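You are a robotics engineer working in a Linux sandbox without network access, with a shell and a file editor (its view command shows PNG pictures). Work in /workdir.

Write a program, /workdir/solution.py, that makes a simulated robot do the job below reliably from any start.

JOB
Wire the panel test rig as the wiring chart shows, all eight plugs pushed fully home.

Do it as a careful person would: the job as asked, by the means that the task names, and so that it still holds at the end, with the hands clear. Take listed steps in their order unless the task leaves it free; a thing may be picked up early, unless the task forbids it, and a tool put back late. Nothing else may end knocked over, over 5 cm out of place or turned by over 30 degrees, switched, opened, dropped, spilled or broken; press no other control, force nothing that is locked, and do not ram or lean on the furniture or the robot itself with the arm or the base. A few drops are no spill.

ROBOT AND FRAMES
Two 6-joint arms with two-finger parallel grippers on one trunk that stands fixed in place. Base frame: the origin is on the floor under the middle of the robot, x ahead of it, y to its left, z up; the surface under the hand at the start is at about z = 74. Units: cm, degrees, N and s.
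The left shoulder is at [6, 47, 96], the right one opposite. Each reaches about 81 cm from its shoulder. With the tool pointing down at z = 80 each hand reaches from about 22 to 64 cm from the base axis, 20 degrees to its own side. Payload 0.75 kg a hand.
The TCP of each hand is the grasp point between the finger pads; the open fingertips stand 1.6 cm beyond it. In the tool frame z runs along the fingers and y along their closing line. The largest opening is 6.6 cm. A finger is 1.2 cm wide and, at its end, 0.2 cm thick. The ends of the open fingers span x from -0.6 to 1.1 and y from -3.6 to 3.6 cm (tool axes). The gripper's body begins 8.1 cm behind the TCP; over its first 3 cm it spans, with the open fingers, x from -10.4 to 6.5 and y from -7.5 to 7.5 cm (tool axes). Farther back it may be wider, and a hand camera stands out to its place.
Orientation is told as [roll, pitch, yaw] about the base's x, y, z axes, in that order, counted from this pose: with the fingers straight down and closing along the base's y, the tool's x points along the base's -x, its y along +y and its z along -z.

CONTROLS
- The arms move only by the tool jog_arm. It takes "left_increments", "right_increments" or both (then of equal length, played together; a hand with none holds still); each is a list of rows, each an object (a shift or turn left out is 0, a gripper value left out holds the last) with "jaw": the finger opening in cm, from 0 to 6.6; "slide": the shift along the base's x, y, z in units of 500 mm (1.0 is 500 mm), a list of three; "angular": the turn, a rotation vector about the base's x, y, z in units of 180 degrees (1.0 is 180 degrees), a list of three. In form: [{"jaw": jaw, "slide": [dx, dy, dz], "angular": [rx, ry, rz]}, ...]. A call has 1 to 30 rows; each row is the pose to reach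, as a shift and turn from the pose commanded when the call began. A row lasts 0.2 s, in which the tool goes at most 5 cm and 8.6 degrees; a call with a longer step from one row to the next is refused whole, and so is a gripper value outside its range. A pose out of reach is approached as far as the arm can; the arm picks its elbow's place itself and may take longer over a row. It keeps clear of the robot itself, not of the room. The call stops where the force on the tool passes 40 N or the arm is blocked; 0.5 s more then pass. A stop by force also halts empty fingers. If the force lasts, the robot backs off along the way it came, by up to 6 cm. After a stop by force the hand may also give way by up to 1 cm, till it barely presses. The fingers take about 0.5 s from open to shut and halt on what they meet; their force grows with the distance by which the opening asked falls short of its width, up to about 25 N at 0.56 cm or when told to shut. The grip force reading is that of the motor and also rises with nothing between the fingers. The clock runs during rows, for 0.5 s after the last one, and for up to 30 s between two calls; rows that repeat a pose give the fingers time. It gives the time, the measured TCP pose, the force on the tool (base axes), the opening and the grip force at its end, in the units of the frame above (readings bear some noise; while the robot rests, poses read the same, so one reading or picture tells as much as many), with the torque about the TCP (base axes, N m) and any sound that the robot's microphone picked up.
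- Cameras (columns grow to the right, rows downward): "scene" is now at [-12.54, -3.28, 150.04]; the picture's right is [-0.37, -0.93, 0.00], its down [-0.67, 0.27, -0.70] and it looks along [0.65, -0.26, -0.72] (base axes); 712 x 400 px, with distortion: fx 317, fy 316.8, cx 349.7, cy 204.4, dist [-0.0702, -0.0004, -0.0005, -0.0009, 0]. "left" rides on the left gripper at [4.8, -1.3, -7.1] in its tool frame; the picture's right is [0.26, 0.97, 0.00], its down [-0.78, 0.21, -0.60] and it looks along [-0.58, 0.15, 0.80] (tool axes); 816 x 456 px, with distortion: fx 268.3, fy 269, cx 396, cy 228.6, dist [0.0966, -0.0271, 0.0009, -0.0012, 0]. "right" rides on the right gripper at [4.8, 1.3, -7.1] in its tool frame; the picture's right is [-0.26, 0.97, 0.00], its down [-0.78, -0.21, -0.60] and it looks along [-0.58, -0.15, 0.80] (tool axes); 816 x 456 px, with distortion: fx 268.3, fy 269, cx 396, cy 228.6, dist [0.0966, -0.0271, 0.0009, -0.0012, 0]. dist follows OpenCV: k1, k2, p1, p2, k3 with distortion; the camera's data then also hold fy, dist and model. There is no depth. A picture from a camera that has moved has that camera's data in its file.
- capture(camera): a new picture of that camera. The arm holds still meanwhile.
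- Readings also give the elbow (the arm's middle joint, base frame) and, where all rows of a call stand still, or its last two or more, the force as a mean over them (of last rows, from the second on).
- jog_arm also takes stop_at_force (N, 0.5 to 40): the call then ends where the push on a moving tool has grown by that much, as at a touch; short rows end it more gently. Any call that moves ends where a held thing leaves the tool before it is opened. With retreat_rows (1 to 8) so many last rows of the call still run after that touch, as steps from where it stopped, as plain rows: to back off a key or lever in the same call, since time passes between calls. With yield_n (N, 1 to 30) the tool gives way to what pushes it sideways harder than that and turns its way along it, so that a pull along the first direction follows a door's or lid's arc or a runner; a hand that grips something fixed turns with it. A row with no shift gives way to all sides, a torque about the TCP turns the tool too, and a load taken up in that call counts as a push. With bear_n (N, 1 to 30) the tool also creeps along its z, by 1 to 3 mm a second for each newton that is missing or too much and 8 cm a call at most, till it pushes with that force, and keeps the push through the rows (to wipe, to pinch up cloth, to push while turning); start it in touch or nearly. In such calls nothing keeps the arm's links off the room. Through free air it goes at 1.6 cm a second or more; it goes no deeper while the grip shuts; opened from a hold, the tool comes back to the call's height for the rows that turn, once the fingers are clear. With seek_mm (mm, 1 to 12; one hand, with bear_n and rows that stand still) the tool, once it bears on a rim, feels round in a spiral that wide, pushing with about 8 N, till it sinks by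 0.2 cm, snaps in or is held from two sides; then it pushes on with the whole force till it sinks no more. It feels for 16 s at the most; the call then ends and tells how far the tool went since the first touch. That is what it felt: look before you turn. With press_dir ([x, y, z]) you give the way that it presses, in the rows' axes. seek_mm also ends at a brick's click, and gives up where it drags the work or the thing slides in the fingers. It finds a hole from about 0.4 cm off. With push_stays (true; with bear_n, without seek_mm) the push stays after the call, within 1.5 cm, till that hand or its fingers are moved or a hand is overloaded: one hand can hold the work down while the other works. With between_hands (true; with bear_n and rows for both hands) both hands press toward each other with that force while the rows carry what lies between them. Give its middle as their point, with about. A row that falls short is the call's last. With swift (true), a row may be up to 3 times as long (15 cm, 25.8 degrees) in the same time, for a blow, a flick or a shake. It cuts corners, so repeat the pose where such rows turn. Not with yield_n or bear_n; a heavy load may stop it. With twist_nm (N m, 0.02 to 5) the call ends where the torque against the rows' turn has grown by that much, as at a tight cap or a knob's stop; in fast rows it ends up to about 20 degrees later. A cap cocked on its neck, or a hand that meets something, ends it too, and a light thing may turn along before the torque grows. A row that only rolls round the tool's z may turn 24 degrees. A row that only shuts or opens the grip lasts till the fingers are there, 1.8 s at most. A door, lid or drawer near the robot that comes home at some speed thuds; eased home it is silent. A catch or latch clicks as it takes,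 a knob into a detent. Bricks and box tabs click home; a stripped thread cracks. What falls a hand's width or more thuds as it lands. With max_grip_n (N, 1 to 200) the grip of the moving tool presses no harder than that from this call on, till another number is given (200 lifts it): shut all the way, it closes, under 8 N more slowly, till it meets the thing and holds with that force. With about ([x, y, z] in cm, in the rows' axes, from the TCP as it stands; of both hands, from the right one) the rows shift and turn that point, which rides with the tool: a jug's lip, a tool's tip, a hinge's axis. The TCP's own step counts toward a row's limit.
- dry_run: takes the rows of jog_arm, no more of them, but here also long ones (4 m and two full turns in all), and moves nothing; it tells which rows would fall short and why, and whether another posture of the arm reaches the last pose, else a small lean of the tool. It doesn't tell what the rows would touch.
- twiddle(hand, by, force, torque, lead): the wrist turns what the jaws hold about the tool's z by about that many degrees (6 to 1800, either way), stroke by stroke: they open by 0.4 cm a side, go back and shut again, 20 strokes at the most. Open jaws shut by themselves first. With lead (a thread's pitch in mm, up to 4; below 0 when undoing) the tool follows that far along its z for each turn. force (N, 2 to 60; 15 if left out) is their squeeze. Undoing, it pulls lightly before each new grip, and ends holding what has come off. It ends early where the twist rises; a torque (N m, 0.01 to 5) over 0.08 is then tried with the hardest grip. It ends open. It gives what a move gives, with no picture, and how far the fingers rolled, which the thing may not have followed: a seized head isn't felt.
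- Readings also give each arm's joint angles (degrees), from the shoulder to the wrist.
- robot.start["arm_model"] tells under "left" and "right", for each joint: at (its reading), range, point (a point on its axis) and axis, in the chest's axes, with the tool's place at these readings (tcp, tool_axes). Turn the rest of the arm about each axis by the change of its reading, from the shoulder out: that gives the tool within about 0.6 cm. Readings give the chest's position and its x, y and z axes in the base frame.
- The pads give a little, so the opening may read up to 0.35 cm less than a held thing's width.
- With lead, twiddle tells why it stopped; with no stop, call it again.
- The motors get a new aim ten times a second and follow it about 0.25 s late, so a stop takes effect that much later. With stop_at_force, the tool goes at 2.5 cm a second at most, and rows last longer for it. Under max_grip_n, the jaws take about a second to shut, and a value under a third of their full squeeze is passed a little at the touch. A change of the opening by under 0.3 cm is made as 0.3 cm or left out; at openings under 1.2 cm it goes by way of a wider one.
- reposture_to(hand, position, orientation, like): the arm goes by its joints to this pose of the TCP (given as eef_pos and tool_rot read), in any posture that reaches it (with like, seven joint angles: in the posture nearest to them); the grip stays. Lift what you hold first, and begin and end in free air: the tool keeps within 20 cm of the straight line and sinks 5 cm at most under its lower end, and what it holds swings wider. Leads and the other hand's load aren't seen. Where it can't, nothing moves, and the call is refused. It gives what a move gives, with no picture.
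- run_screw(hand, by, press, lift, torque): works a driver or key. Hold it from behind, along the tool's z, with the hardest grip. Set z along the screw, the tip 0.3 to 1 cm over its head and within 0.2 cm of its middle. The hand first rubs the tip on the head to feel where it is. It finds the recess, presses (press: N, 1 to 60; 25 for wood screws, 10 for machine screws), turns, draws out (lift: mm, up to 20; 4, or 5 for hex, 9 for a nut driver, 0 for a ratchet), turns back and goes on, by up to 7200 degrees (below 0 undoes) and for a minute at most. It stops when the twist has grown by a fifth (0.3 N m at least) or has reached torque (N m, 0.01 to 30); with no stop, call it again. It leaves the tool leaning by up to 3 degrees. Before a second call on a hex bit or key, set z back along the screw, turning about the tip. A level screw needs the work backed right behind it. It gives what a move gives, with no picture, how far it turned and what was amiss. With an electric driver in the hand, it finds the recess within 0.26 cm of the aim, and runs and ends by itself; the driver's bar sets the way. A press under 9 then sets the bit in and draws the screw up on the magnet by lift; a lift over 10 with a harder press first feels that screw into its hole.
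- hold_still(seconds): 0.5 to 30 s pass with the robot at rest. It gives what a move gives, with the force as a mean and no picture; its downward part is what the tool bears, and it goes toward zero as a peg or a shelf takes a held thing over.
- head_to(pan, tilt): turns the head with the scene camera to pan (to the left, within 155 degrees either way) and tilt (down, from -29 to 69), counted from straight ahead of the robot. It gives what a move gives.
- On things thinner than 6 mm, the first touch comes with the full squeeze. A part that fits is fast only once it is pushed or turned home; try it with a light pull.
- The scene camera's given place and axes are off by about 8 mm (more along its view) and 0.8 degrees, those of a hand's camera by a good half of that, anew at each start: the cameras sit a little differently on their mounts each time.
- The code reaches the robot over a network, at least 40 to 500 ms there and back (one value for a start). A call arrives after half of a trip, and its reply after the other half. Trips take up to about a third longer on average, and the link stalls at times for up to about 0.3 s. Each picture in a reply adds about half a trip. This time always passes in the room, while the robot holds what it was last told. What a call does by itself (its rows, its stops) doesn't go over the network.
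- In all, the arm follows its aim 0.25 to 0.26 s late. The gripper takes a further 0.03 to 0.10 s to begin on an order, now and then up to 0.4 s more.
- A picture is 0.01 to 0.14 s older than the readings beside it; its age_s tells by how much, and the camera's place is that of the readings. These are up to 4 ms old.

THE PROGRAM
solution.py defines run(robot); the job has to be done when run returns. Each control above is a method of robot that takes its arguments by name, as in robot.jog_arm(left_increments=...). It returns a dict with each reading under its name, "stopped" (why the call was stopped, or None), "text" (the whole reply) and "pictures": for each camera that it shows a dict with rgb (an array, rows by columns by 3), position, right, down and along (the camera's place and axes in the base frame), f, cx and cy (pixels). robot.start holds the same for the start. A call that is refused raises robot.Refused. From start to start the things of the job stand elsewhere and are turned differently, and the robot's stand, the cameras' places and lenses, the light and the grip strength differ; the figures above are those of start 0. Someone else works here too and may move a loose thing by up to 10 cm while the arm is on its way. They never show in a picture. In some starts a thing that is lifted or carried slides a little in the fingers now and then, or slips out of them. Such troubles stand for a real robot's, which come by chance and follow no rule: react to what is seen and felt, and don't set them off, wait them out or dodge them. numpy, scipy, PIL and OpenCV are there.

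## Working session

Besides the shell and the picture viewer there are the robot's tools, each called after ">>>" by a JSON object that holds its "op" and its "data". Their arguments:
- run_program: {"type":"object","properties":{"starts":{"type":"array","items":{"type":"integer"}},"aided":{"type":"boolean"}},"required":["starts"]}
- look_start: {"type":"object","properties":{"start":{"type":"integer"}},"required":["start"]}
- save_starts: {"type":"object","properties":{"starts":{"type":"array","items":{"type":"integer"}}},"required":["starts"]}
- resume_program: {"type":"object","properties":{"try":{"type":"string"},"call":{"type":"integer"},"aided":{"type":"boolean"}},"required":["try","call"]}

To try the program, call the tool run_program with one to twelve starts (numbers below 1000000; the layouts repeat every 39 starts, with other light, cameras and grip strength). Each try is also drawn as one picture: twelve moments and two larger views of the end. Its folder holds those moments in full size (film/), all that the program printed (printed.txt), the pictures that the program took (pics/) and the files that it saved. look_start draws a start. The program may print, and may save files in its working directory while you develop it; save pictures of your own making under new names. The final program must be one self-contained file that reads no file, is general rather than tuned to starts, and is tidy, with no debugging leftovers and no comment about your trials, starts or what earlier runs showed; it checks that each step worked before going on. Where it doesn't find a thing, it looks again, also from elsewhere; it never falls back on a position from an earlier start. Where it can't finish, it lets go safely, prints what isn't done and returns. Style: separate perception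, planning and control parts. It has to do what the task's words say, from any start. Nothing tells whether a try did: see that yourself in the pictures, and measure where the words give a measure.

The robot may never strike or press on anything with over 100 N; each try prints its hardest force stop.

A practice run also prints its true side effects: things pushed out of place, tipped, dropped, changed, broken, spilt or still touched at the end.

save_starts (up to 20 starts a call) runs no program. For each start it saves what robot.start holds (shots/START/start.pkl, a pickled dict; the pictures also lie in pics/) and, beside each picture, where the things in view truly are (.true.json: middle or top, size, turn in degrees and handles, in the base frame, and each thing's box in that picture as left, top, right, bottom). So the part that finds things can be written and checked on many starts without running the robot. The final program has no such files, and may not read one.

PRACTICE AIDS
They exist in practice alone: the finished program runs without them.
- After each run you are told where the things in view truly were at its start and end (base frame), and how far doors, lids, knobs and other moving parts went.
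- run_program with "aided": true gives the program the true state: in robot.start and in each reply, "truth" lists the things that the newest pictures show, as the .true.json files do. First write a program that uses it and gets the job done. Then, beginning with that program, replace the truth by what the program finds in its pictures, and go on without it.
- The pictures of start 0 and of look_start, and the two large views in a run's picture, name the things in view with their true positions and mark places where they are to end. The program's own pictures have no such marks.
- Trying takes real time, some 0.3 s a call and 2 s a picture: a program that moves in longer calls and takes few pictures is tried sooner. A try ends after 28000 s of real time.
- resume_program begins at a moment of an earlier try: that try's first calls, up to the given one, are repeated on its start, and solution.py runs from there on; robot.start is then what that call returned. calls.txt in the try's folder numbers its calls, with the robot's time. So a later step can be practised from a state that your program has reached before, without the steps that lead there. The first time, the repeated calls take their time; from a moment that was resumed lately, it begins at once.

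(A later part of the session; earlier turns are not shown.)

```bash
cd /workdir; cat dev/src/30_view.py dev/src/32_plugs.py
```

```text
# ======================================================================================
# Perception
# ======================================================================================

class View:
    """A picture from a hand camera, with its lens and the opening of the fingers in it."""

    ray_grids = {}

    def __init__(self, picture, gap):
        self.rgb = np.asarray(picture["rgb"], np.float32)
        self.grey = self.rgb.mean(2)
        self.focal = np.array([picture["f"], picture.get("fy", picture["f"])], float)
        self.centre = np.array([picture["cx"], picture["cy"]], float)
        self.lens = np.array(picture.get("dist", [0] * 5), float)
        self.gap = gap
        self.pose = None                                   # the camera in the rig's frame
        self.located = False                               # whether the box fronts bear that pose out
        self.clear = np.ones(self.grey.shape, np.float32)  # 0 where a finger is in the way

    def project(self, camera, points):
        """The pixels of points for a camera posed in their frame; far outside if not in view."""
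        local = (np.asarray(points) - camera[:3, 3]) @ camera[:3, :3]
        depth = np.maximum(local[..., 2], 1e-3)
        x, y = local[..., 0] / depth, local[..., 1] / depth
        k1, k2, p1, p2, k3 = self.lens
        square = np.minimum(x * x + y * y, 4.0)
        radial = 1 + square * (k1 + square * (k2 + square * k3))
        pixels = np.stack([x * radial + 2 * p1 * x * y + p2 * (square + 2 * x * x),
                           y * radial + 2 * p2 * x * y + p1 * (square + 2 * y * y)], -1) * self.focal + self.centre
        pixels[(local[..., 2] < 0.5) | (square > 3.2)] = -1e4
        return pixels

    def rays(self):
        """For each pixel, x and y of its ray at depth 1."""
        key = (*self.focal, *self.centre, *self.lens)
        if key not in View.ray_grids:
            matrix = np.array([[self.focal[0], 0, self.centre[0]], [0, self.focal[1], self.centre[1]], [0, 0, 1]])
            pixels = np.mgrid[:self.grey.shape[0], :self.grey.shape[1]][::-1].reshape(2, -1).T
            rays = cv2.undistortPointsIter(pixels[:, None].astype(float), matrix, self.lens, None, None, (3, 12, 1e-9))
            View.ray_grids[key] = rays.reshape(*self.grey.shape, 2).astype(np.float32)
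        return View.ray_grids[key]

    def covered(self, camera, solids):
        """Which pixels the convex hulls of these point clouds cover."""
        scale, half = 280, 560
        canvas = np.zeros((2 * half, 2 * half), np.float32)
        for points in solids:
            local = carried(inverse(camera), points)
            flat = np.clip(local[:, :2] / np.maximum(local[:, 2:], 0.15), -50, 50) * scale + half
            if local[:, 2].max() > 0.5:
                cv2.fillConvexPoly(canvas, cv2.convexHull(np.round(flat * 8).astype(np.int32)), 1.0, shift=3)
        return sampled(canvas, self.rays() * scale + half) > 0.5

    def mask_fingers(self, mount):
        self.clear = (~self.covered(mount, both_fingers(np.r_[WEDGE, KNUCKLE], self.gap))).astype(np.float32)

    def channel(self, colour):
        return blurred(self.rgb @ np.float32(KINDS[colour].mix), 0.7)


def find_edges(image, pixels, normals, reach):
    """How far along each normal the image falls most steeply, and by how much a pixel."""
    steps = np.arange(-reach - 1, reach + 1.01, 0.5)
    profile = sampled(image, pixels[:, None] + steps[None, :, None] * normals[:, None], float("nan"))
    fall, steps = profile[:, :-2] - profile[:, 2:], steps[1:-1]
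    outside = np.isnan(fall).any(1)
    fall = np.nan_to_num(fall)
    best = (fall * np.exp(-0.5 * (steps / reach) ** 2))[:, 1:-1].argmax(1) + 1
    before, peak, after = (fall[np.arange(len(fall)), best + k] for k in (-1, 0, 1))
    between = np.clip(0.5 * (before - after) / np.minimum(before - 2 * peak + after, -1e-6), -1, 1)
    return steps[best] + 0.5 * between, np.where(outside, 0, np.maximum(peak, 0))


def normals_of(tangents):
    return np.c_[tangents[:, 1], -tangents[:, 0]] / (np.linalg.norm(tangents, axis=1, keepdims=True) + 1e-12)


def normal_slopes(project, normals):
    """How far points move along their normals for each unit of a pose step."""
    still = project(np.zeros(6))
    return np.stack([((project(step) - still) * normals).sum(1) / 1e-4 for step in np.eye(6) * 1e-4], 1)


# ---- The camera on its hand, from the edges of the fingers ---------------------------

def finger_edges(gap, share):
    """Points on the fingers' edges, from the tip up to a share of their length, and their directions."""
    points, directions, middles = [], [], []
    for corners in both_fingers(WEDGE, gap):
        for first, second, begin, end, count in ((0, 3, 0.02, 0.85 * share, 40), (0, 1, 0.15, 0.85, 10),
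                                                 (2, 5, 0.03, 0.7 * share, 40)):
            edge = corners[second] - corners[first]
            points.append(corners[first] + np.linspace(begin, end, count)[:, None] * edge)
            directions.append(np.tile(edge, (count, 1)))
            middles.append(np.tile(corners[[0, 1, 3, 5]].mean(0), (count, 1)))
    return [np.concatenate(part) for part in (points, directions, middles)]


def fit_mount(views, side):
    """The camera in the frame of the fingers, and the share of their edges that agree with it."""
    drawn = mount = nominal_mount(side)
    images = [-np.log(blurred(view.grey, 0.9) + 25) for view in views]
    prior = np.linalg.inv(spread(0.45, 0.4))
    for reach, share in ((24, 0.45), (16, 0.6), (10, 0.8), (6, 1), (4, 1), (3, 1), (2, 1)):
        found = []
        for view, image in zip(views, images):
            points, directions, middles = finger_edges(view.gap, share)
            pixels = view.project(mount, points)
            normals = normals_of(view.project(mount, points + 0.01 * directions) - pixels)
            inward = view.project(mount, points + 0.05 * (middles - points)) - pixels
            normals *= -np.sign((normals * inward).sum(1))[:, None]
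            slopes = normal_slopes(lambda step: view.project(nudged(mount, step), points), normals)
            found.append((slopes, *find_edges(image, pixels, normals, reach)))
        slopes, misses, strengths = (np.concatenate(part) for part in zip(*found))
        step = np.zeros(6)
        for width in np.geomspace(reach, max(reach / 5, 0.5), 6):
            weights = np.clip(strengths / 0.2, 0, 1) ** 2 / (1 + ((misses - slopes @ step) / width) ** 2) ** 2
            weights /= 5 * max(width, 1) ** 2
            step = np.linalg.solve(slopes.T @ (slopes * weights[:, None]) + prior,
                                   slopes.T @ (weights * misses) + prior @ offset(drawn, mount))
        mount = nudged(mount, step)
    return mount, np.mean((np.abs(misses - slopes @ step) < 1) & (strengths > 0.05))


# ---- The camera in the rig's frame, from the print and the sockets -------------------

class Fronts:
    """A drawing of the box fronts, and ways to match a picture with it."""

    LEFT, TOP, CELL, SIZE = 32.0, 8.0, 0.01, (640, 6240)
    Level = namedtuple("Level", "cell ink points near")

    def __init__(self):
        drawing = np.zeros(self.SIZE, np.uint8)
        for outlines in itertools.chain(self.letters(), self.sockets()):
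            cells = [np.round((([self.LEFT, self.TOP] - line) / self.CELL - 0.5) * 8) for line in outlines]
            cv2.fillPoly(drawing, [line.astype(np.int32) for line in cells], 255, shift=3)
        self.levels = {}
        for factor in (4, 8, 16):
            cell = self.CELL * factor
            ink = cv2.resize(drawing, None, fx=1 / factor, fy=1 / factor, interpolation=cv2.INTER_AREA)
            ink = ink.astype(np.float32) / 255
            rows, columns = np.indices(ink.shape) + 0.5
            points = np.stack([0 * rows, self.LEFT - columns * cell, self.TOP - rows * cell], -1)
            near = cv2.dilate((ink > 0.1).astype(np.float32), disc(0.6 / cell))
            self.levels[factor] = self.Level(cell, ink, points, near)

    @staticmethod
    def letters():
        for text, middle, foot, height in LABELS:
            pens = np.cumsum([0] + [FONT[c][0] + KERNING.get(text[i:i + 2], 0) for i, c in enumerate(text)])
            for letter, pen in zip(text, pens - pens[-1] / 2):
                outlines = [np.array([point.split(",") for point in line.split()], float) for line in FONT[letter][1:]]
                yield [[middle, foot] + (line + [pen, 0]) * [-1, 1] * height / 50 for line in outlines]

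    @staticmethod
    def sockets():
        angles = np.linspace(0, 2 * np.pi, 24, endpoint=False)
        circle, square = np.c_[np.cos(angles), np.sin(angles)], np.array([[1, 1], [1, -1], [-1, -1], [-1, 1]])
        for colour, ends in CHART.items():
            for _, y in ends:
                yield [[y, SOCKET_HEIGHT] + (circle if KINDS[colour].round else square) * SOCKET_SIZES[colour] / 2]

    @staticmethod
    def darkness(view, hidden):
        """How much darker each pixel is than its surroundings, and where that can be trusted."""
        paper = cv2.morphologyEx(blurred(view.grey, 1.0), cv2.MORPH_CLOSE, disc(35))
        usable = cv2.erode(view.clear * ~hidden, disc(7), borderValue=0)
        return np.clip(1 - view.grey / np.maximum(paper, 1), 0, 1), usable

    def search(self, view, dark, guess, doubt):
        """The few camera poses, within the doubt about a guess, under which the picture looks most like the drawing."""
        level, wide = self.levels[16], np.minimum(2.5 * np.sqrt(np.diag(doubt)), [0.11, 0.11, 0.11, 13, 18, 5])
        if wide[3:].max() < 0.7:
            return [guess]
        depths, rolls, yaws = (step * np.arange(-(count := int(wide[axis] / step + 0.3)), count + 1)
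                               for axis, step in ((3, 1.0), (0, 0.05), (2, 0.1)))
        pad = ((wide[:3:-1] + 0.5) / level.cell).astype(int)
        rows, columns = np.indices(np.array(level.ink.shape) + 2 * pad) - pad[:, None, None] + 0.5
        points = np.stack([0 * rows, self.LEFT - columns * level.cell, self.TOP - rows * level.cell], -1)
        pattern = (blurred(level.ink, 0.8) - blurred(level.ink, 4)).astype(np.float32)
        found = []
        for depth, roll, yaw in itertools.product(depths, rolls, yaws):
            camera = nudged(guess, np.array([roll, 0, yaw, depth, 0, 0]))
            pixels = view.project(camera, points)
            usable = sampled(dark[1], pixels)
            seen = sampled(dark[0], pixels) * usable
            seen = (blurred(seen, 0.8) - blurred(seen, 4)) * usable
            energy = cv2.matchTemplate(seen ** 2, level.near, cv2.TM_CCORR)
            scores = cv2.matchTemplate(seen, pattern, cv2.TM_CCORR) / np.sqrt(np.maximum(energy, 0) + 2)
            down, right = (np.array(np.unravel_index(scores.argmax(), scores.shape)) - pad) * level.cell
            found.append((scores.max(), shifted(camera, [0, right, down])))
        return [camera for _, camera in sorted(found, key=lambda entry: -entry[0])[:4]]

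    def align(self, view, dark, camera, expected, doubt):
        """Refines a camera pose; gives it with its covariance, the likeness and the ink seen (cm2)."""
        prior = np.linalg.inv(doubt)
        for factor, blur in ((16, 0.2), (8, 0.1), (4, 0.04)):
            whole = self.levels[factor]
            shown = np.flatnonzero((sampled(dark[1], view.project(camera, whole.points[::3, ::3])) > 0).any(0))
            if not len(shown):
                return camera, doubt, 0.0, 0.0
            part = np.s_[:, max(3 * shown[0] - 12, 0):3 * shown[-1] + 15]
            cell, points, near = whole.cell, whole.points[part], whole.near[part]
            ink = blurred(whole.ink[part], 0.04 / cell)
            slope_z, slope_y = np.gradient(-ink / cell)
            for _ in range(4):
                pixels = view.project(camera, points)
                usable = (sampled(dark[1], pixels) > 0.99) * near
                chosen, seen = usable > 0, sampled(dark[0], pixels)
                if (ink * usable).sum() * cell ** 2 < 0.1:
                    return camera, doubt, 0.0, 0.0
                real, drawn, along_y, along_z = (blurred(image * usable, blur / cell)[chosen]
                                                 for image in (seen, ink, slope_y, slope_z))
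                misses = real / max(real @ drawn / (drawn @ drawn), 0.3) - drawn
                rays = points[chosen] - camera[:3, 3]
                pulls = np.c_[-(along_y * rays[:, 1] + along_z * rays[:, 2]) / rays[:, 0], along_y, along_z]
                slopes = np.c_[np.cross(rays, pulls), pulls]
                local = np.zeros(usable.shape, np.float32)
                local[chosen] = misses ** 2
                local = (blurred(local, 0.25 / cell) / np.maximum(blurred(usable, 0.25 / cell), 1e-3))[chosen]
                noise = max(np.median(local), 1e-4)
                density = view.focal.prod() * np.abs(rays[:, 0]) / np.maximum(rays @ camera[:3, 2], 1) ** 3
                weights = np.minimum(density, blur ** -2) * cell ** 2 / (30 * noise) / (1 + (local / (4 * noise)) ** 2)
                covariance = np.linalg.inv(slopes.T @ (slopes * weights[:, None]) + prior)
                camera = nudged(camera, covariance @ (slopes.T @ (weights * misses) + prior @ offset(expected, camera)))
        return camera, covariance, np.corrcoef(real, drawn)[0, 1], (ink * usable).sum() * cell ** 2


# ---- Plugs ---------------------------------------------------------------------------

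LYING_DOUBT = spread([1, 1, 10], [0.5, 0.5, 0.01])
HELD_DOUBT = spread([0.5, 4, 0.3], [0.15, 0.01, 0.15])
SEATED_DOUBT = spread([5, 1, 1], [0.4, 0.02, 0.02])


def between_fingers(pose):
    """A plug's pose in the tool frame once the fingers have centred it and squared it up."""
    lean = np.arctan2(-pose[2, 0], pose[0, 0])
    side = np.sign(pose[1, 1])
    return frame(turn([0, lean, 0]) @ np.diag([1, side, side]), pose[:3, 3] * [1, 0, 1])


def plug_outline(view, camera, colour):
    """Points on the silhouette of body and sleeve for a camera in the plug's frame, with pixels and normals."""
    hulls = []
    for cloud in PARTS[colour][:3 if KINDS[colour].pale else 2]:
        local = carried(inverse(camera), cloud)
        flat = (local[:, :2] / np.maximum(local[:, 2:], 0.5) * view.focal).astype(np.float32)
        order = cv2.convexHull(flat, returnPoints=False).ravel()
        hulls.append((cloud[order], flat[order]))
    points, directions = [], []
    for corners, flat in hulls:
        both = np.c_[corners, flat][np.r_[:len(flat), 0]]
        way = np.r_[0, np.cumsum(np.linalg.norm(np.diff(both[:, 3:], axis=0), axis=1))]
        marks = np.linspace(0, way[-1], int(np.clip(way[-1] / 1.5, 12, 200)), endpoint=False)
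        behind, here, ahead = (np.stack([np.interp((marks + lead) % way[-1], way, column) for column in both.T], 1)
                               for lead in (-0.7, 0, 0.7))
        keep = here[:, 0] > 0.08 - BODY_LENGTH - SLEEVE_LENGTH
        for other in (other for _, other in hulls if other is not flat):
            keep &= [cv2.pointPolygonTest(other, (float(u), float(v)), True) < -1.5 for u, v in here[:, 3:]]
        points.append(here[keep, :3])
        directions.append((ahead - behind)[keep, :3])
    points, directions = np.concatenate(points), np.concatenate(directions)
    pixels = view.project(camera, points)
    return points, pixels, normals_of(view.project(camera, points + 0.1 * directions) - pixels)


def fit_plug(view, camera, colour, guess, doubt, reaches=(6, 4, 3, 2, 2)):
    """Fits a plug's pose to its silhouette.

    Camera and guess share a frame; doubt is the covariance of the guess in the plug's own axes,
    about the middle of its body.  Gives the pose and the share of the outline that agrees.
    """
    image, prior = view.channel(colour), np.linalg.inv(doubt)
    clear = cv2.erode(view.clear, disc(3), borderValue=0)

    def plug(step):
        return guess @ MIDDLE @ nudged(np.eye(4), step) @ inverse(MIDDLE)

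    state = np.zeros(6)
    for reach in reaches:
        points, pixels, normals = plug_outline(view, inverse(plug(state)) @ camera, colour)
        shown = sampled(clear, pixels[None])[0] > 0.99 if len(points) else np.zeros(0, bool)
        if shown.sum() < 12:
            return guess, 0.0
        points, pixels, normals = points[shown], pixels[shown], normals[shown]
        misses, strengths = find_edges(image, pixels, normals, reach)
        slopes = normal_slopes(lambda step: view.project(camera, carried(plug(state + step), points)), normals)
        trust = np.clip(strengths / max(0.5 * np.median(strengths), 2.0), 0, 1) ** 2
        step = np.zeros(6)
        for width in np.geomspace(reach, max(reach / 3, 0.7), 4):
            weights = trust / (1 + ((misses - slopes @ step) / width) ** 2) ** 2 / (3 * width ** 2)
            step = np.linalg.solve(slopes.T @ (slopes * weights[:, None]) + prior,
                                   slopes.T @ (weights * misses) - prior @ state)
        state += step
    return plug(state), np.mean((np.abs(misses - slopes @ step) < 1.2) & (strengths > 1.5))
```

```bash
cd /workdir; cat dev/src/34_board.py dev/src/40_arm.py
```

```text
# ---- The leads on the board ----------------------------------------------------------

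Sighting = namedtuple("Sighting", "colour pose quality")


class BoardMap:
    """A picture redrawn from straight above, as the share of each cell that each lead's colour fills."""

    CELL, CORNER, SIZE = 0.1, np.array([-32.0, -46.0, 0.5]), (320, 920)
    POINTS = CORNER + CELL * np.stack([*np.indices(SIZE), np.zeros(SIZE)], -1)

    def __init__(self, view, plugs=()):
        self.view = view
        usable = cv2.erode(view.clear * ~view.covered(view.pose, solids_of(plugs)), disc(7), borderValue=0)
        pixels = view.project(view.pose, self.POINTS)
        self.shown, top = sampled(usable, pixels) > 0.99, sampled(blurred(view.rgb, 0.6), pixels)
        usual = np.median(top[self.shown], 0) if self.shown.any() else np.ones(3)
        self.shown &= top.max(2) > 0.35 * usual.max()
        top[~self.shown] = usual
        ground = cv2.medianBlur(top.astype(np.uint8), 71).astype(np.float32)
        red, green, blue = np.log((top + 10) / (ground + 10)).transpose(2, 0, 1)
        shares = {"red": red - green - 0.3 * np.maximum(green - blue, 0),
                  "yellow": green - blue - 0.2 * np.maximum(red - green, 0),
                  "blue": (blue - red) / 0.7,
                  "white": np.expm1(np.minimum(red, 1.5 * blue + 0.1))}
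        self.shares = {colour: np.maximum(share, 0) * self.shown for colour, share in shares.items()}

    def stencil(self, colour, spot, yaw, half):
        """The cells that a plug with its middle at a spot fills, with the first piece of its cable."""
        pose = lying(colour, *spot[:2], yaw) @ inverse(MIDDLE)
        body, sleeve, tip = PARTS[colour]
        cable = np.array(list(itertools.product((-2.2, 0), (-0.1, 0.1), (-0.1, 0)))) - [BODY_LENGTH + SLEEVE_LENGTH, 0, 0]
        eye, canvas = self.view.pose[:3, 3], np.zeros((2 * half + 1,) * 2, np.float32)
        for cloud, value in ((tip, 0.5 * KINDS[colour].pale), (body[::5], 1), (sleeve[::4], 1), (cable, 2)):
            rays = carried(pose, cloud) - eye
            cells = (eye + rays * (spot[2] - eye[2]) / rays[:, 2:] - spot)[:, 1::-1] / self.CELL + half
            cv2.fillConvexPoly(canvas, cv2.convexHull(np.round(cells * 8).astype(np.int32)), value, shift=3)
        return canvas

    def plug_near(self, colour, spot):
        """The plug that best explains the colour about a spot, if one does and it is in full view."""
        half, slack = 52, 12
        row, column = np.clip(np.round((spot - self.CORNER)[:2] / self.CELL), 0, np.array(self.SIZE) - 1).astype(int)
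        spot, size = self.POINTS[row, column], 2 * (half + slack) + 1
        share, shown = (np.pad(layer, half + slack)[row:row + size, column:column + size].astype(np.float32)
                        for layer in (self.shares[colour], self.shown))
        level = max(blurred(share, 2.5)[half:-half, half:-half].max(), 0.3)
        evidence = (np.minimum(share / level, 1) - 0.35) * shown
        matches = []
        for yaw in range(0, 360, 12):
            stencil = self.stencil(colour, spot, yaw, half)
            scores = cv2.matchTemplate(evidence.astype(np.float32), stencil, cv2.TM_CCORR)
            down, right = np.unravel_index(scores.argmax(), scores.shape)
            in_view = shown[down:, right:][:len(stencil), :len(stencil)][stencil > 0].mean()
            matches.append((scores.max(), *(spot[:2] + (np.array([down, right]) - slack) * self.CELL), yaw, in_view))
        score, x, y, yaw, in_view = max(matches)
        pose, quality = fit_plug(self.view, self.view.pose, colour, lying(colour, x, y, yaw) @ inverse(MIDDLE),
                                 LYING_DOUBT, (5, 3, 2, 2))
        if score > 0 and quality > 0.5 and in_view > 0.85:
            return Sighting(colour, pose, quality)

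    def plugs(self, colour):
        """The plugs of one colour that lie in view."""
        kernel = disc(12).astype(np.float32)
        fullness = cv2.filter2D(self.shares[colour], -1, kernel / kernel.sum())
        found = []
        for _ in range(5):
            if fullness.max() < 0.5:
                break
            spot = self.POINTS[np.unravel_index(fullness.argmax(), fullness.shape)]
            fullness[np.linalg.norm(self.POINTS - spot, axis=2) < 1.2] = 0
            plug = self.plug_near(colour, spot)
            if plug:
                found.append(plug)
                local = np.abs(carried(inverse(plug.pose @ MIDDLE), self.POINTS))
                fullness[(local[..., 0] < 2.8) & (local[..., 1] < KINDS[colour].width / 2 + 0.7)] = 0
        return found


class Survey:
    """What several pictures of the board show together: the loose plugs, and the cells that each lead covers."""

    def __init__(self):
        self.sightings = []
        self.covers = {colour: np.zeros(BoardMap.SIZE, bool) for colour in KINDS}
        self.shown = np.zeros(BoardMap.SIZE, bool)

    def add(self, board):
        self.shown |= board.shown
        for colour in KINDS:
            self.covers[colour] |= board.shares[colour] > 0.35
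            self.sightings += board.plugs(colour)

    def loose(self, colour, count=2):
        """The poses of the so many most certain plugs of a colour, from left to right."""
        poses = []
        for plug in sorted(self.sightings, key=lambda plug: -plug.quality):
            if plug.colour == colour and all(apart(plug.pose @ MIDDLE, pose @ MIDDLE) > 1.2 for pose in poses):
                poses.append(plug.pose)
        return sorted(poses[:count], key=lambda pose: -pose[1, 3])


# ---- The arms, and how they differ from their readings -------------------------------

class Arm:
    """The kinematics of one arm, in the base frame."""

    def __init__(self, start, side):
        model = start["arm_model"][side]
        chest = frame(np.array(start["chest axes"], float).T, start["chest position"])
        self.used = [i for i, axis in enumerate(model["axis"]) if np.any(axis)]
        axes = np.array(model["axis"])[self.used] @ chest[:3, :3].T
        self.axes = axes / np.linalg.norm(axes, axis=1, keepdims=True)
        self.points = carried(chest, np.array(model["point"])[self.used])
        self.zero = np.radians(model["at"])[self.used]
        self.limits = np.radians(model["range"])[self.used]
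        self.tool = chest @ nudged(frame(Rotation.from_matrix(np.array(model["tool_axes"]).T).as_matrix(),
                                         model["tcp"]), np.zeros(6))

    def chain(self, joints):
        """The tool's pose and the joints' axes and points at these joint angles."""
        pose, axes, points = np.eye(4), [], []
        for axis, point, angle in zip(self.axes, self.points, joints - self.zero):
            axes.append(pose[:3, :3] @ axis)
            points.append(carried(pose, point))
            pose = pose @ hinge(axis, point, angle)
        return pose @ self.tool, np.array(axes), np.array(points)

    def solve(self, tool, joints=None):
        """Joint angles for a tool pose, and the degrees left to the nearest limit (negative: out of reach)."""
        joints = self.zero.copy() if joints is None else joints.copy()
        scale = np.r_[[20.0] * 3, [1.0] * 3]
        for _ in range(40):
            pose, axes, points = self.chain(joints)
            miss = offset(tool, pose) * scale
            if np.abs(miss).max() < 0.01:
                return joints, np.degrees(min((joints - self.limits[:, 0]).min(), (self.limits[:, 1] - joints).min()))
            slopes = np.c_[axes, np.cross(axes, pose[:3, 3] - points)].T * scale[:, None]
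            step = np.linalg.solve(slopes.T @ slopes + 0.5 * np.eye(len(joints)), slopes.T @ miss)
            joints += step / max(1.0, np.abs(step).max() / 0.3)
        return joints, -90.0


class Calibration:
    """A Kalman filter for where the rig stands and for each arm's joint offsets, sag and camera seat."""

    RIG = slice(0, 6)
    ARM = {"left": slice(6, 24), "right": slice(24, 42)}
    ARM_DOUBT = np.r_[np.radians([1.5, 1.5, 1.5, 3, 3, 3]), np.radians([0.1, 1, 1.5, 1.5, 1.5, 0.1]),
                      np.radians([0.3] * 3), [0.15] * 3]
    DRIFT = np.r_[np.radians([0.03, 0.03, 0.03, 0.1, 0.1, 0.1]), np.zeros(12)]
    VIEW_DOUBT = spread(0.08, 0.03)

    def __init__(self, arms, rig):
        self.arms, self.origin = arms, rig
        self.mounts = {side: nominal_mount(side) for side in SIDES}
        self.state = np.zeros(42)
        self.covariance = np.diag(np.r_[0.003, 0.003, 0, 0, 0, 0.5, self.ARM_DOUBT, self.ARM_DOUBT] ** 2)

    def doubt_rig(self, distance):
        """Allows for the rig having slid by about so many cm."""
        self.covariance[self.RIG, self.RIG] += spread([0, 0, min(1.5 * distance, 5)], [distance, distance, 0])

    @property
    def rig(self):
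        return nudged(self.origin, self.state[self.RIG])

    def camera(self, side, tool, joints, state=None):
        """The camera in the rig's frame when the arm reads this tool pose and these joint angles."""
        state = self.state if state is None else state
        offsets, sag, seat = state[self.ARM[side]].reshape(3, 6)
        _, axes, points = self.arms[side].chain(joints)
        levers = np.cross(axes, carried(tool, [0, 0, -9]) - points)[:, 2] / 50
        pose = inverse(nudged(self.origin, state[self.RIG]))
        for axis, point, angle in zip(axes, points, offsets + sag * levers):
            pose = pose @ hinge(axis, point, angle)
        return pose @ tool @ nudged(self.mounts[side], seat)

    def fingers(self, side, tool, joints):
        """The true tool frame in the rig's frame for these readings."""
        return self.camera(side, tool, joints) @ inverse(self.mounts[side])

    def reading_for(self, side, fingers, joints=None):
        """The tool pose to read when the fingers are truly there, and the degrees left to a joint limit."""
        tool = self.rig @ fingers
        for _ in range(3):
            joints, margin = self.arms[side].solve(tool, joints)
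            tool = tool @ inverse(self.fingers(side, tool, joints)) @ fingers
            if margin == -90:
                joints = None
        return tool, margin

    def expect(self, side, tool, joints, state=None):
        """The camera's expected pose, its slopes by the state, and its covariance."""
        state = self.state if state is None else state
        camera = self.camera(side, tool, joints, state)
        slopes = np.zeros((6, len(state)))
        for i in np.r_[self.RIG, self.ARM[side]]:
            slopes[:, i] = offset(self.camera(side, tool, joints, state + 1e-5 * np.eye(len(state))[i]), camera) / 1e-5
        return camera, slopes, slopes @ self.covariance @ slopes.T + self.VIEW_DOUBT

    def age(self, side, distance):
        """Allows for the play that an arm picks up as it moves."""
        part = self.ARM[side]
        self.covariance[part, part] += np.diag(self.DRIFT ** 2) * min(distance / 5, 2.0)

    def learn(self, side, tool, joints, camera, covariance):
        """Takes in a camera pose that was fitted to a picture with the expectation as its prior."""
        state = self.state
        for _ in range(3):
            expected, slopes, doubt = self.expect(side, tool, joints, state)
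            if state is self.state:
                first_doubt = doubt
            gain = self.covariance @ slopes.T @ np.linalg.inv(doubt)
            state = self.state + gain @ (offset(camera, expected) + slopes @ (state - self.state))
        information = np.linalg.inv(covariance) - np.linalg.inv(first_doubt)
        covariance = np.linalg.inv(information + np.linalg.inv(doubt))
        self.state, self.covariance = state, self.covariance - gain @ (doubt - covariance) @ gain.T
```

```bash
cd /workdir; cat dev/src/45_plan.py dev/src/50_hand.py
```

```text
# ======================================================================================
# Planning
# ======================================================================================

# One plug taken by one hand to a goal: into the socket at that end of its lead, or (end None) onto the board.
Move = namedtuple("Move", "colour side plug grip goal end")


def grip_pose(lean):
    """The tool in a plug's frame: from above, leaning back by so many degrees, the fingertips below the axis."""
    tool = posed(pitch=-lean) @ FINGERS_DOWN
    return shifted(tool, np.array([-1.7, 0, -0.3]) - carried(tool, FINGERTIP))


def work_order(survey):
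    """The stages of the job: a colour and the ends to plug in.

    Plugs that lie before their sockets go first.  After them comes, each time, the lead
    that is laid over the least of what still has to travel.
    """
    ways = {(colour, end): (plug[1, 3], abs(plug[1, 3] - CHART[colour][end][1]))
            for colour in CHART for end, plug in enumerate(survey.loose(colour))}
    stages = [(colour, (end,)) for (colour, end), (_, way) in ways.items() if way < 8]
    ways = {key: entry for key, entry in ways.items() if entry[1] >= 8}
    left = list(CHART)

    def buried(colour):
        (_, high), (_, low) = CHART[colour]
        return sum(way for (other, _), (y, way) in ways.items() if other != colour and other in left and low < y < high)

    while left:
        left.remove(colour := min(left, key=buried))
        stages.append((colour, (0, 1)))
    return stages


class Planner:
    """Finds the cheapest chain of moves that takes a lead to its sockets, and gives the first of them."""

    LEANS = {20: 0.0, 30: 0.2, 0: 0.3}      # of the tool, with their costs
    ROLLS = {0: 0.0, 15: 0.1, 30: 0.3}      # of a round plug in its socket
    EASY_REACH, FULL_REACH = 54.0, 58.6     # from the shoulder to the wrist
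    EASY_SPAN, FULL_SPAN = 21.0, 26.5       # between the two plugs of a lead
    SITES = list(itertools.product(np.arange(-6.5, -17, -2.5), np.arange(-36, 36.1, 1.5)))

    def __init__(self, calibration):
        self.calibration = calibration

    def effort(self, side, tools):
        """The cost of each true tool pose for one arm; infinite if out of reach or in the way of something."""
        rig = self.calibration.rig
        hand = np.einsum("nij,pj->npi", tools[:, :3, :3], HAND) + tools[:, None, :3, 3]
        at_base = carried(rig, hand)
        blocked = (hand[..., 0] > -0.6) & (hand[..., 2] < BOX_HEIGHT + 0.6)
        blocked |= (at_base[..., 0] < PLATE_FRONT + 1.5) & (at_base[..., 2] < PLATE_TOP + 1.5)
        wrists = carried(rig, tools[:, :3, 3] - WRIST * tools[:, :3, 2])
        reach = np.linalg.norm(wrists - self.calibration.arms[side].points[1], axis=1)
        strain = np.maximum(reach - self.EASY_REACH, 0) / (self.FULL_REACH - self.EASY_REACH)
        return np.where((strain < 1) & ~blocked.any(1), 0.6 * strain ** 2, np.inf)

    def clutter(self, colour, survey):
        """The cost of each site on the board, from what else lies there."""
        others = np.any([cover for other, cover in survey.covers.items() if other != colour], 0)
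        layer = (others + 0.03 * ~survey.shown).astype(np.float32)
        area = cv2.boxFilter(layer, -1, (int(10 * KINDS[colour].width) + 34, 56), normalize=False) * BoardMap.CELL ** 2
        middles = np.array(self.SITES) + MIDDLE[:2, 3]
        costs = 0.5 * area[tuple(np.round((middles - BoardMap.CORNER[:2]) / BoardMap.CELL).astype(int).T)]
        for plug in survey.sightings:
            if plug.colour != colour:
                costs[np.linalg.norm(middles - (plug.pose @ MIDDLE)[:2, 3], axis=1) < 4.5] = np.inf
        return costs + 0.01 * np.abs(middles[:, 0] + 8)

    def pairing(self, places):
        """The cost of each pair of places for the left and the right plug of a lead."""
        tails = places[:, :3, 3] - (BODY_LENGTH + SLEEVE_LENGTH) * places[:, :3, 0]
        span = np.linalg.norm(tails[:, None] - tails[None], axis=2)
        strain = np.maximum(span - self.EASY_SPAN, 0) / (self.FULL_SPAN - self.EASY_SPAN)
        beside = tails[:, None, 1] - tails[None, :, 1]
        crowding = np.clip(1 - np.abs(beside) / 6, 0, 0.6) + 1.5 * (beside < 0)
        return np.where((strain < 1) & (span > 4.4), 0.6 * strain ** 2 + crowding, np.inf)

    def next_move(self, colour, plugs, ends, survey):
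        """Plugs are the poses of the left and right plug, None if it is home; ends are those to plug in."""
        sockets = [seated(y) for _, y in CHART[colour]]
        places = np.array(sockets + [sockets[end] if plug is None else plug for end, plug in enumerate(plugs)]
                          + [lying(colour, x, y) for x, y in self.SITES])
        pairing, clutter = self.pairing(places), self.clutter(colour, survey)
        ways = []
        for side, (lean, cost) in itertools.product(SIDES, self.LEANS.items()):
            grip = grip_pose(lean)
            take = self.effort(side, places @ grip)
            goals, leave = places.copy(), np.r_[[np.inf] * 4, take[4:] + clutter]
            for end, (roll, extra) in itertools.product((0, 1), self.ROLLS.items()):
                goal = sockets[end] @ posed(roll=-roll * SIDES[side])
                effort = self.effort(side, (goal @ grip)[None])[0] + extra
                if effort < leave[end] and (KINDS[colour].round or not roll):
                    goals[end], leave[end] = goal, effort
                if not roll and self.calibration.reading_for(side, places[2 + end] @ grip)[1] < 2:
                    take[2 + end] = np.inf
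            take[:2] = np.inf
            ways.append((side, grip, goals, take + cost + 1, [np.where(np.arange(len(leave)) == 1 - end, np.inf, leave)
                                                              for end in (0, 1)]))

        done = np.ones(pairing.shape, bool)
        for end in ends:
            done &= np.expand_dims(np.arange(len(places)) == end, 1 - end)
        remaining = np.where(done, 0.0, np.inf)
        for _ in range(8):
            after = remaining + pairing
            for _, _, _, take, leave in ways:
                remaining = np.minimum(remaining, take[:, None] + (leave[0][:, None] + after).min(0)[None])
                remaining = np.minimum(remaining, take[None] + (leave[1][None] + after).min(1)[:, None])

        now = [end if plug is None else 2 + end for end, plug in enumerate(plugs)]
        after, best = remaining + pairing, (np.inf, None)
        for (side, grip, goals, take, leave), end in itertools.product(ways, (0, 1)):
            costs = take[now[end]] + leave[end] + (after[now[0]] if end else after[:, now[1]])
            goal = costs.argmin()
            if costs[goal] < best[0]:
                best = costs[goal], Move(colour, side, plugs[end], grip, goals[goal], end if goal == end else None)
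        return best[1]


# ======================================================================================
# Control
# ======================================================================================

class Setback(Exception):
    """A step has not gone as planned; the job goes on from a new look at the board."""


class RigMoved(Setback):
    """The box fronts are not where they were."""


class Hand:
    """Moves one hand in the rig's frame and takes its pictures."""

    PLAY = np.radians([0.9, 2.4, 1.5, 0.8, 0.8, 0.8])  # enough of a turn to free each joint from its friction

    def __init__(self, robot, side, readings, calibration, fronts):
        self.robot, self.side, self.readings = robot, side, readings
        self.calibration, self.fronts = calibration, fronts
        self.arm = calibration.arms[side]
        self.last_look = self.tool

    def read(self, name):
        return np.array(self.readings[f"{self.side}_{name}"], float)

    @property
    def tool(self):
        return posed(self.read("eef_pos"), *self.read("tool_rot")) @ FINGERS_DOWN

    @property
    def joints(self):
        return np.radians(self.read("joint angles"))[self.arm.used]

    @property
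    def gap(self):
        return float(self.read("finger_gap"))

    @property
    def mount(self):
        return self.calibration.mounts[self.side]

    @property
    def fingers(self):
        return self.calibration.fingers(self.side, self.tool, self.joints)

    def jog(self, steps, jaw=None, **options):
        """Plays pose steps (base axes, each counted from the start of the call)."""
        rows = [{"angular": (step[:3] / np.pi).tolist(), "slide": (step[3:] / 50).tolist()} for step in steps]
        if jaw is not None:
            rows[0]["jaw"] = jaw
        reply = self.robot.jog_arm(**{f"{self.side}_increments": rows}, **options)
        self.readings.update(reply)
        return reply

    def follow(self, tools, jaw=None, pace=3.0):
        """Goes through tool poses (as they are to read) at so many cm a row, easing in and out."""
        corners = np.array([np.zeros(6)] + [offset(tool, self.tool) for tool in tools])
        legs = np.diff(corners, axis=0)
        lengths = np.maximum(np.linalg.norm(legs[:, 3:], axis=1) / pace, np.linalg.norm(legs[:, :3], axis=1) / 0.11)
        way = np.r_[0, np.cumsum(lengths + 1e-6)]
        shares = np.linspace(0, 1, int(np.ceil(way[-1] * 1.25 + 2)))[1:]
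        shares = np.r_[shares - 0.25 * np.sin(2 * np.pi * shares) / (2 * np.pi), 1]
        steps = np.stack([np.interp(shares * way[-1], way, column) for column in corners.T], 1)
        done = np.eye(4)
        for begin in range(0, len(steps), 30):
            part = [nudged(np.eye(4), step) for step in steps[begin:begin + 30]]
            stopped = self.jog([offset(pose, done) for pose in part], jaw)["stopped"]
            if stopped:
                raise Setback(stopped)
            done = part[-1]

    def reading_for(self, fingers):
        tool, margin = self.calibration.reading_for(self.side, fingers, self.joints)
        if margin < 0:
            raise Setback(f"a pose is out of the {self.side} hand's reach")
        return tool

    def move(self, *targets, **options):
        """Takes the fingers through true poses in the rig's frame."""
        self.follow([self.reading_for(target) for target in targets], **options)

    def run_up(self, target):
        """Backs off and comes to a pose along x, so that friction holds each joint the same way every time."""
        tool = self.reading_for(target)
        joints, _ = self.arm.solve(tool, self.joints)
        back, _ = self.arm.solve(shifted(tool, -2.0 * self.calibration.rig[:3, 0]), joints)
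        sweep = np.sign(joints - back) * np.maximum(np.abs(joints - back), self.PLAY)
        self.follow([self.arm.chain(joints - sweep)[0], tool], pace=1.0)

    def grip(self, jaw):
        self.jog([np.zeros(6)] * 2, jaw)

    def press(self, force):
        """Pushes toward the boxes, feeling for the socket; tells whether a catch was heard to snap."""
        reply = self.jog([np.zeros(6)] * 3, bear_n=force, seek_mm=4, press_dir=self.calibration.rig[:3, 0].tolist())
        return "snap" in str(reply.get("heard"))

    def picture(self):
        """A picture, posed by the arm's readings."""
        view = View(self.robot.capture(camera=self.side)["pictures"][self.side], self.gap)
        view.mask_fingers(self.mount)
        view.pose = self.fingers @ self.mount
        return view

    def look(self, plugs, least_likeness=0.7):
        """A picture whose pose is refined by the box fronts; plugs are those that may hide them."""
        view = self.picture()
        likeness, ink = self.locate(view, self.tool, self.joints, plugs)
        if likeness < least_likeness and ink > 2:
            raise RigMoved("the rig is not where it was")
        return view

    def locate(self, view, tool, joints, plugs):
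        """Matches a view with the box fronts and learns from it; gives the likeness and the ink seen."""
        self.calibration.age(self.side, apart(tool, self.last_look))
        self.last_look = tool
        expected, _, doubt = self.calibration.expect(self.side, tool, joints)
        dark = self.fronts.darkness(view, view.covered(expected, solids_of(plugs)))
        guesses = self.fronts.search(view, dark, expected, doubt)
        camera, covariance, likeness, ink = max((self.fronts.align(view, dark, guess, expected, doubt)
                                                 for guess in guesses), key=lambda fit: fit[2])
        view.located = likeness > 0.88 and ink > (0.3 if len(guesses) == 1 else 3)
        view.pose = camera if view.located else expected
        if view.located:
            self.calibration.learn(self.side, tool, joints, camera, covariance)
        return likeness, ink
```

```bash
cd /workdir; cat dev/src/55_job.py dev/dbg.py; cat dev/rv.py
```

```text
class Job:
    """Looks, plans one move, carries it out and checks it, till every socket holds its plug."""

    HOVER, CARRY = 8.5, 8.0   # heights above the board: of the fingers for a look, of a plug on its way
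    HOME = 0.12               # the widest gap between a plug and its box that counts as home
    MOST_MOVES = 40

    def __init__(self, robot):
        readings, fronts = dict(robot.start), Fronts()
        self.calibration = Calibration({side: Arm(robot.start, side) for side in SIDES}, posed((50, -12, 75)))
        self.hands = {side: Hand(robot, side, readings, self.calibration, fronts) for side in SIDES}
        self.planner = Planner(self.calibration)
        self.plugged = {}  # the poses of the plugs in their sockets, by colour and end

    @property
    def in_sockets(self):
        return [(colour, pose) for (colour, _), pose in self.plugged.items()]

    # ---- Looking ---------------------------------------------------------------------

    def find_rig(self):
        """Locates the rig, and measures each camera's seat and each arm's errors against it."""
        self.calibration.doubt_rig(10)
        self.hands["left"].follow([posed((36, 24, 98), pitch=-20) @ FINGERS_DOWN], jaw=WIDE_OPEN)
        for side, places in (("right", (-10, -24)), ("left", (10, 20))):
            hand, views = self.hands[side], []
            for y in places:
                hand.follow([posed((35, y, 93), pitch=-20) @ FINGERS_DOWN], jaw=WIDE_OPEN)
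                views.append((hand.picture(), hand.tool, hand.joints))
            self.calibration.mounts[side], _ = fit_mount([view for view, _, _ in views], side)
            for view, tool, joints in views:
                view.mask_fingers(hand.mount)
                hand.locate(view, tool, joints, self.in_sockets)
            self.park(hand)

    def park(self, hand, x=-20.0, aside=20.0):
        """Takes a hand up to its own side, from where it overlooks the board."""
        y = SIDES[hand.side] * aside - self.calibration.rig[1, 3]
        target = posed((x, y, 31), pitch=-7, yaw=-8 * SIDES[hand.side]) @ FINGERS_DOWN
        if apart(target, hand.fingers) > 2:
            hand.move(target, jaw=WIDE_OPEN)

    def survey(self, colours):
        """Looks over the board till the loose plugs of these colours are all found."""
        survey = Survey()
        for x, aside in ((-20, 20), (-14, 12), (-27, 16), (-18, 32)):
            for hand in self.hands.values():
                self.park(hand, x, aside)
                survey.add(BoardMap(hand.look(self.in_sockets, 0), self.in_sockets))
                self.park(hand)
            if all(len(survey.loose(colour)) >= len(self.open_ends(colour)) for colour in colours):
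                break
        return survey

    def open_ends(self, colour):
        return [end for end in (0, 1) if (colour, end) not in self.plugged]

    # ---- One move --------------------------------------------------------------------

    def take(self, hand, move):
        """Picks the plug up; gives its pose in the frame of the fingers."""
        width = KINDS[move.colour].width
        hand.move(move.plug @ shifted(move.grip, [-3, 0, self.HOVER]), jaw=WIDE_OPEN)
        board = BoardMap(hand.look(self.in_sockets), self.in_sockets)
        plug = board.plug_near(move.colour, (move.plug @ MIDDLE)[:3, 3])
        if not plug:
            raise Setback(f"the {move.colour} plug is not where it was")
        plug = lying(move.colour, *plug.pose[:2, 3], heading(plug.pose))
        for height, pace in ((2.0, 2.0), (0.6, 1.0), (0.0, 0.6)):
            hand.move(shifted(plug @ move.grip, [0, 0, height]), jaw=width + 2.0, pace=pace)
        hand.grip(0)
        self.check_grip(hand, move.colour)
        return between_fingers(inverse(hand.fingers) @ plug)

    @staticmethod
    def check_grip(hand, colour):
        if not -0.3 < hand.gap - KINDS[colour].width < 0.1:
            raise Setback(f"the fingers do not hold the {colour} plug")

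    def carry(self, hand, move, held, goal):
        """Lifts the plug over the other leads and brings it down to a goal."""
        start = hand.fingers @ held
        way = [shifted(pose, [0, 0, self.CARRY - pose[2, 3]]) for pose in (start, goal)]
        hand.move(*(pose @ inverse(held) for pose in (shifted(start, [0, 0, 3]), *way, goal)), pace=2.5)
        self.check_grip(hand, move.colour)

    def lay_down(self, hand, move, held):
        self.carry(hand, move, held, shifted(move.goal, [0, 0, 1.5]))
        hand.move(shifted(move.goal, [0, 0, 0.1]) @ inverse(held), pace=0.7)
        self.let_go(hand, KINDS[move.colour].width + 2.0)

    def let_go(self, hand, jaw):
        hand.grip(jaw)
        hand.move(shifted(hand.fingers, [-0.7, 0, 3]), shifted(hand.fingers, [-2.5, 0, 7]), pace=2.0)

    def look_at_held(self, hand, colour, held):
        """Looks at the socket and at how the plug now sits between the fingers."""
        view = hand.look(self.in_sockets + [(colour, hand.fingers @ held)])
        pose, quality = fit_plug(view, hand.mount, colour, held, HELD_DOUBT)
        return pose if quality > 0.4 else held

    def plug_in(self, hand, move, held):
        colour = move.colour

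        def before(distance):
            return shifted(move.goal, [-KINDS[colour].tip[0] - distance, 0, 0])

        self.carry(hand, move, held, before(3.0))
        hand.run_up(before(1.2) @ inverse(held))
        held = self.look_at_held(hand, colour, held)
        hand.run_up(before(0.8) @ inverse(held))
        hand.move(before(0.3) @ inverse(held), pace=0.3)
        snapped = hand.press(20)
        self.calibration.doubt_rig(0.1)
        if not snapped:
            snapped = hand.press(26)
        self.let_go(hand, KINDS[colour].width + 1.5)
        self.plugged[colour, move.end] = move.goal
        self.inspect(hand, colour, move.end)

    def inspect(self, hand, colour, end):
        """The gap between a plug and its box."""
        view = hand.look(self.in_sockets)
        pose, quality = fit_plug(view, view.pose, colour, self.plugged[colour, end], SEATED_DOUBT)
        return -pose[0, 3], quality

    # ---- The whole -------------------------------------------------------------------

    def step(self, colour, ends):
        survey = self.survey([colour])
        open_ends = self.open_ends(colour)
        loose = survey.loose(colour, len(open_ends))
        if len(loose) < len(open_ends):
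            raise Setback(f"a {colour} plug is not to be seen")
        plugs = dict(zip(open_ends, loose))
        move = self.planner.next_move(colour, [plugs.get(0), plugs.get(1)], ends, survey)
        if move is None:
            raise Setback(f"the {colour} lead cannot be reached")
        hand = self.hands[move.side]
        held = self.take(hand, move)
        (self.lay_down if move.end is None else self.plug_in)(hand, move, held)
        self.park(hand)

    def wire(self):
        self.find_rig()
        for colour, ends in work_order(self.survey(CHART)):
            while set(ends) & set(self.open_ends(colour)):
                self.step(colour, ends)


def run(robot):
    Job(robot).wire()


# ---- development instrumentation
import pickle, time, traceback
np.set_printoptions(suppress=True,precision=2,linewidth=200)
class Rec:
    def __init__(s,robot):
        s._r=robot; s.start=robot.start; s.Refused=robot.Refused; s.log=[('start',{},s.strip(robot.start))]; s.truth=robot.start.get('truth'); s.n=0; s.pics=0; s.views=[]; s.rig=None; s.note(robot.start)
    def note(s,o):
        if o.get('truth'):
            s.truth=o['truth']
            for t in s.truth:
                if 'rig' in t['name']: s.rig=posed((*t['centre'][:2],75),yaw=t['yaw']+90)@posed((8.95,0,0))
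    def strip(s,o): return {k:(v if k!='pictures' else {c:{a:b for a,b in p.items() if a!='rgb'} for c,p in v.items()}) for k,v in o.items()}
    def __getattr__(s,name):
        def f(**kw):
            o=getattr(s._r,name)(**kw); s.log.append((name,kw,s.strip(o))); s.n+=1; s.note(o); s.pics+=name=='capture'
            ex=[l[:200] for l in o.get('text','').split('\n') if l and not l.startswith(('left_','right_','time','chest','head','stops so far')) and 'joints allow' not in l] if name!='capture' else []
            if ex: print(f'   #{s.n}',ex)
            return o
        return f
def deg(d): return np.r_[np.degrees(d[:3]),d[3:]]
def pp(P): return '(%.2f %.2f %.2f | %.1f %.1f %.1f)'%(*P[:3,3],*Rotation.from_matrix(P[:3,:3]).as_euler('xyz',degrees=True))
def truths(k):
    if R.rig is None: return ''
    return 'TRUE '+' '.join('(%.2f %.2f %.2f|%d %d)'%(*carried(inverse(R.rig),t['centre']),t['yaw']+90-heading(R.rig),t['tilt']) for t in R.truth if t['name']==k+' plug')
def wrap(cls,name,after=None,before=None):
    f=getattr(cls,name)
    def g(*a,**k):
        if before: before(*a,**k)
        o=f(*a,**k)
        if after: after(o,*a,**k)
        return o
    setattr(cls,name,g)
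def _b(h,v,tool,joints,plugs): v.exp=h.calibration.camera(h.side,tool,joints)
def _a(o,h,v,tool,joints,plugs): print(f'   #{R.n} pic{R.pics} {h.side[0]} like {o[0]:.3f} ink {o[1]:.1f}',deg(offset(v.pose,v.exp)),'' if v.located else 'NOT LOCATED')
wrap(Hand,'locate',_a,_b)
wrap(Hand,'picture',lambda v,h: R.views.append((R.pics,R.n,h.side,v.__dict__,h.mount)))
wrap(Job,'find_rig',lambda o,j: print('rig',pp(j.calibration.rig),'true',R.rig is not None and pp(R.rig)))
wrap(Job,'survey',lambda S,j,c: print(f"#{R.n} t={j.hands['left'].readings['time']:.0f} pic{R.pics} survey",' '.join(f"{p.colour[0]}({p.pose[0,3]:.1f},{p.pose[1,3]:.1f},{heading(p.pose):.0f},q{p.quality:.1f})" for p in S.sightings)))
wrap(Planner,'next_move',lambda m,*a: print('MOVE',m and f"{m.colour} {m.side} lean {np.degrees(np.arcsin(m.grip[0,2])):.0f} {pp(m.plug)} -> {pp(m.goal)} end {m.end}"))
wrap(BoardMap,'plug_near',lambda p,b,k,spot: b.view.pose[2,3]<25 and print('   hover',p and f'{pp(p.pose)} q{p.quality:.2f}',truths(k)))
wrap(Job,'take',lambda held,j,h,m: print(f'   #{R.n} took gap {h.gap} held',deg(offset(m.grip@held,np.eye(4)))))
wrap(Job,'look_at_held',lambda o,j,h,k,held: (STATE.update(held=o),print('   held change',deg(offset(inverse(held)@o,np.eye(4))),'plug',pp(h.fingers@o),truths(k))))
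wrap(Hand,'press',lambda o,h,*a,**k: print(f'   #{R.n} press',a,o,pp(h.fingers@STATE['held']),h.read('force'),h.gap),lambda h,*a,**k: print('   before press',pp(h.fingers@STATE['held'])))
wrap(Job,'inspect',lambda o,j,h,k,*a: print('   inspect',o,truths(k)))
STATE={}
_run=run
def run(robot):
    global R
    R=Rec(robot); t=time.process_time()
    try: _run(R)
    except Exception: traceback.print_exc()
    finally:
        print('calls',R.n,'pics',R.pics,'cpu',round(time.process_time()-t),'time',R.log[-1][2].get('time'))
        pickle.dump(R.log,open('log.pkl','wb')); pickle.dump([(i,n,s,d['pose'],d['gap'],m) for i,n,s,d,m in R.views],open('views.pkl','wb'))
import sys,glob,pickle,time,json; sys.path.insert(0,'dev')
from lib import *
from blob import load
from PIL import Image
np.set_printoptions(suppress=True,precision=2,linewidth=220)
def files(run): return [f for f in sorted(glob.glob(f'{run}/pics/*.png'),key=lambda f:int(f.split('/')[-1].split('_')[0])) if '/000_' not in f]
def view(run,i):
    V=pickle.load(open(f'{run}/views.pkl','rb')); _,n,s,pose,gap,mount=V[i-1]; f=files(run)[i-1]
    v=View(load(f),gap); v.pose=pose; v.mask_fingers(mount); v.mount=mount; v.file=f; return v
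def topim(M):
    col={'red':(255,0,0),'yellow':(255,255,0),'blue':(0,80,255),'white':(255,255,255)}
    im=sum(np.minimum(M.shares[k],1)[...,None]*col[k] for k in KINDS)+(~M.shown)[...,None]*np.array([40,0,40]); return np.clip(im,0,255).astype(np.uint8)[::-1,::-1]
def draw(v,camera,k,pose,im=None):
    im=v.rgb.astype(np.uint8).copy() if im is None else im
    _,px,_=plug_outline(v,inverse(pose)@camera,k)
    for u,w in np.round(px).astype(int):
        if 0<=u<816 and 0<=w<456: im[w,u]=(0,255,0)
    return im
if __name__=='__main__':
    run=glob.glob(f'runs/{sys.argv[1]}*')[0]; F=files(run)
    from mont import mont
    idx=[int(a) for a in sys.argv[4:]]
    mont([F[i-1] for i in idx],'view/a.png',int(sys.argv[2]),True,float(sys.argv[3]))
```

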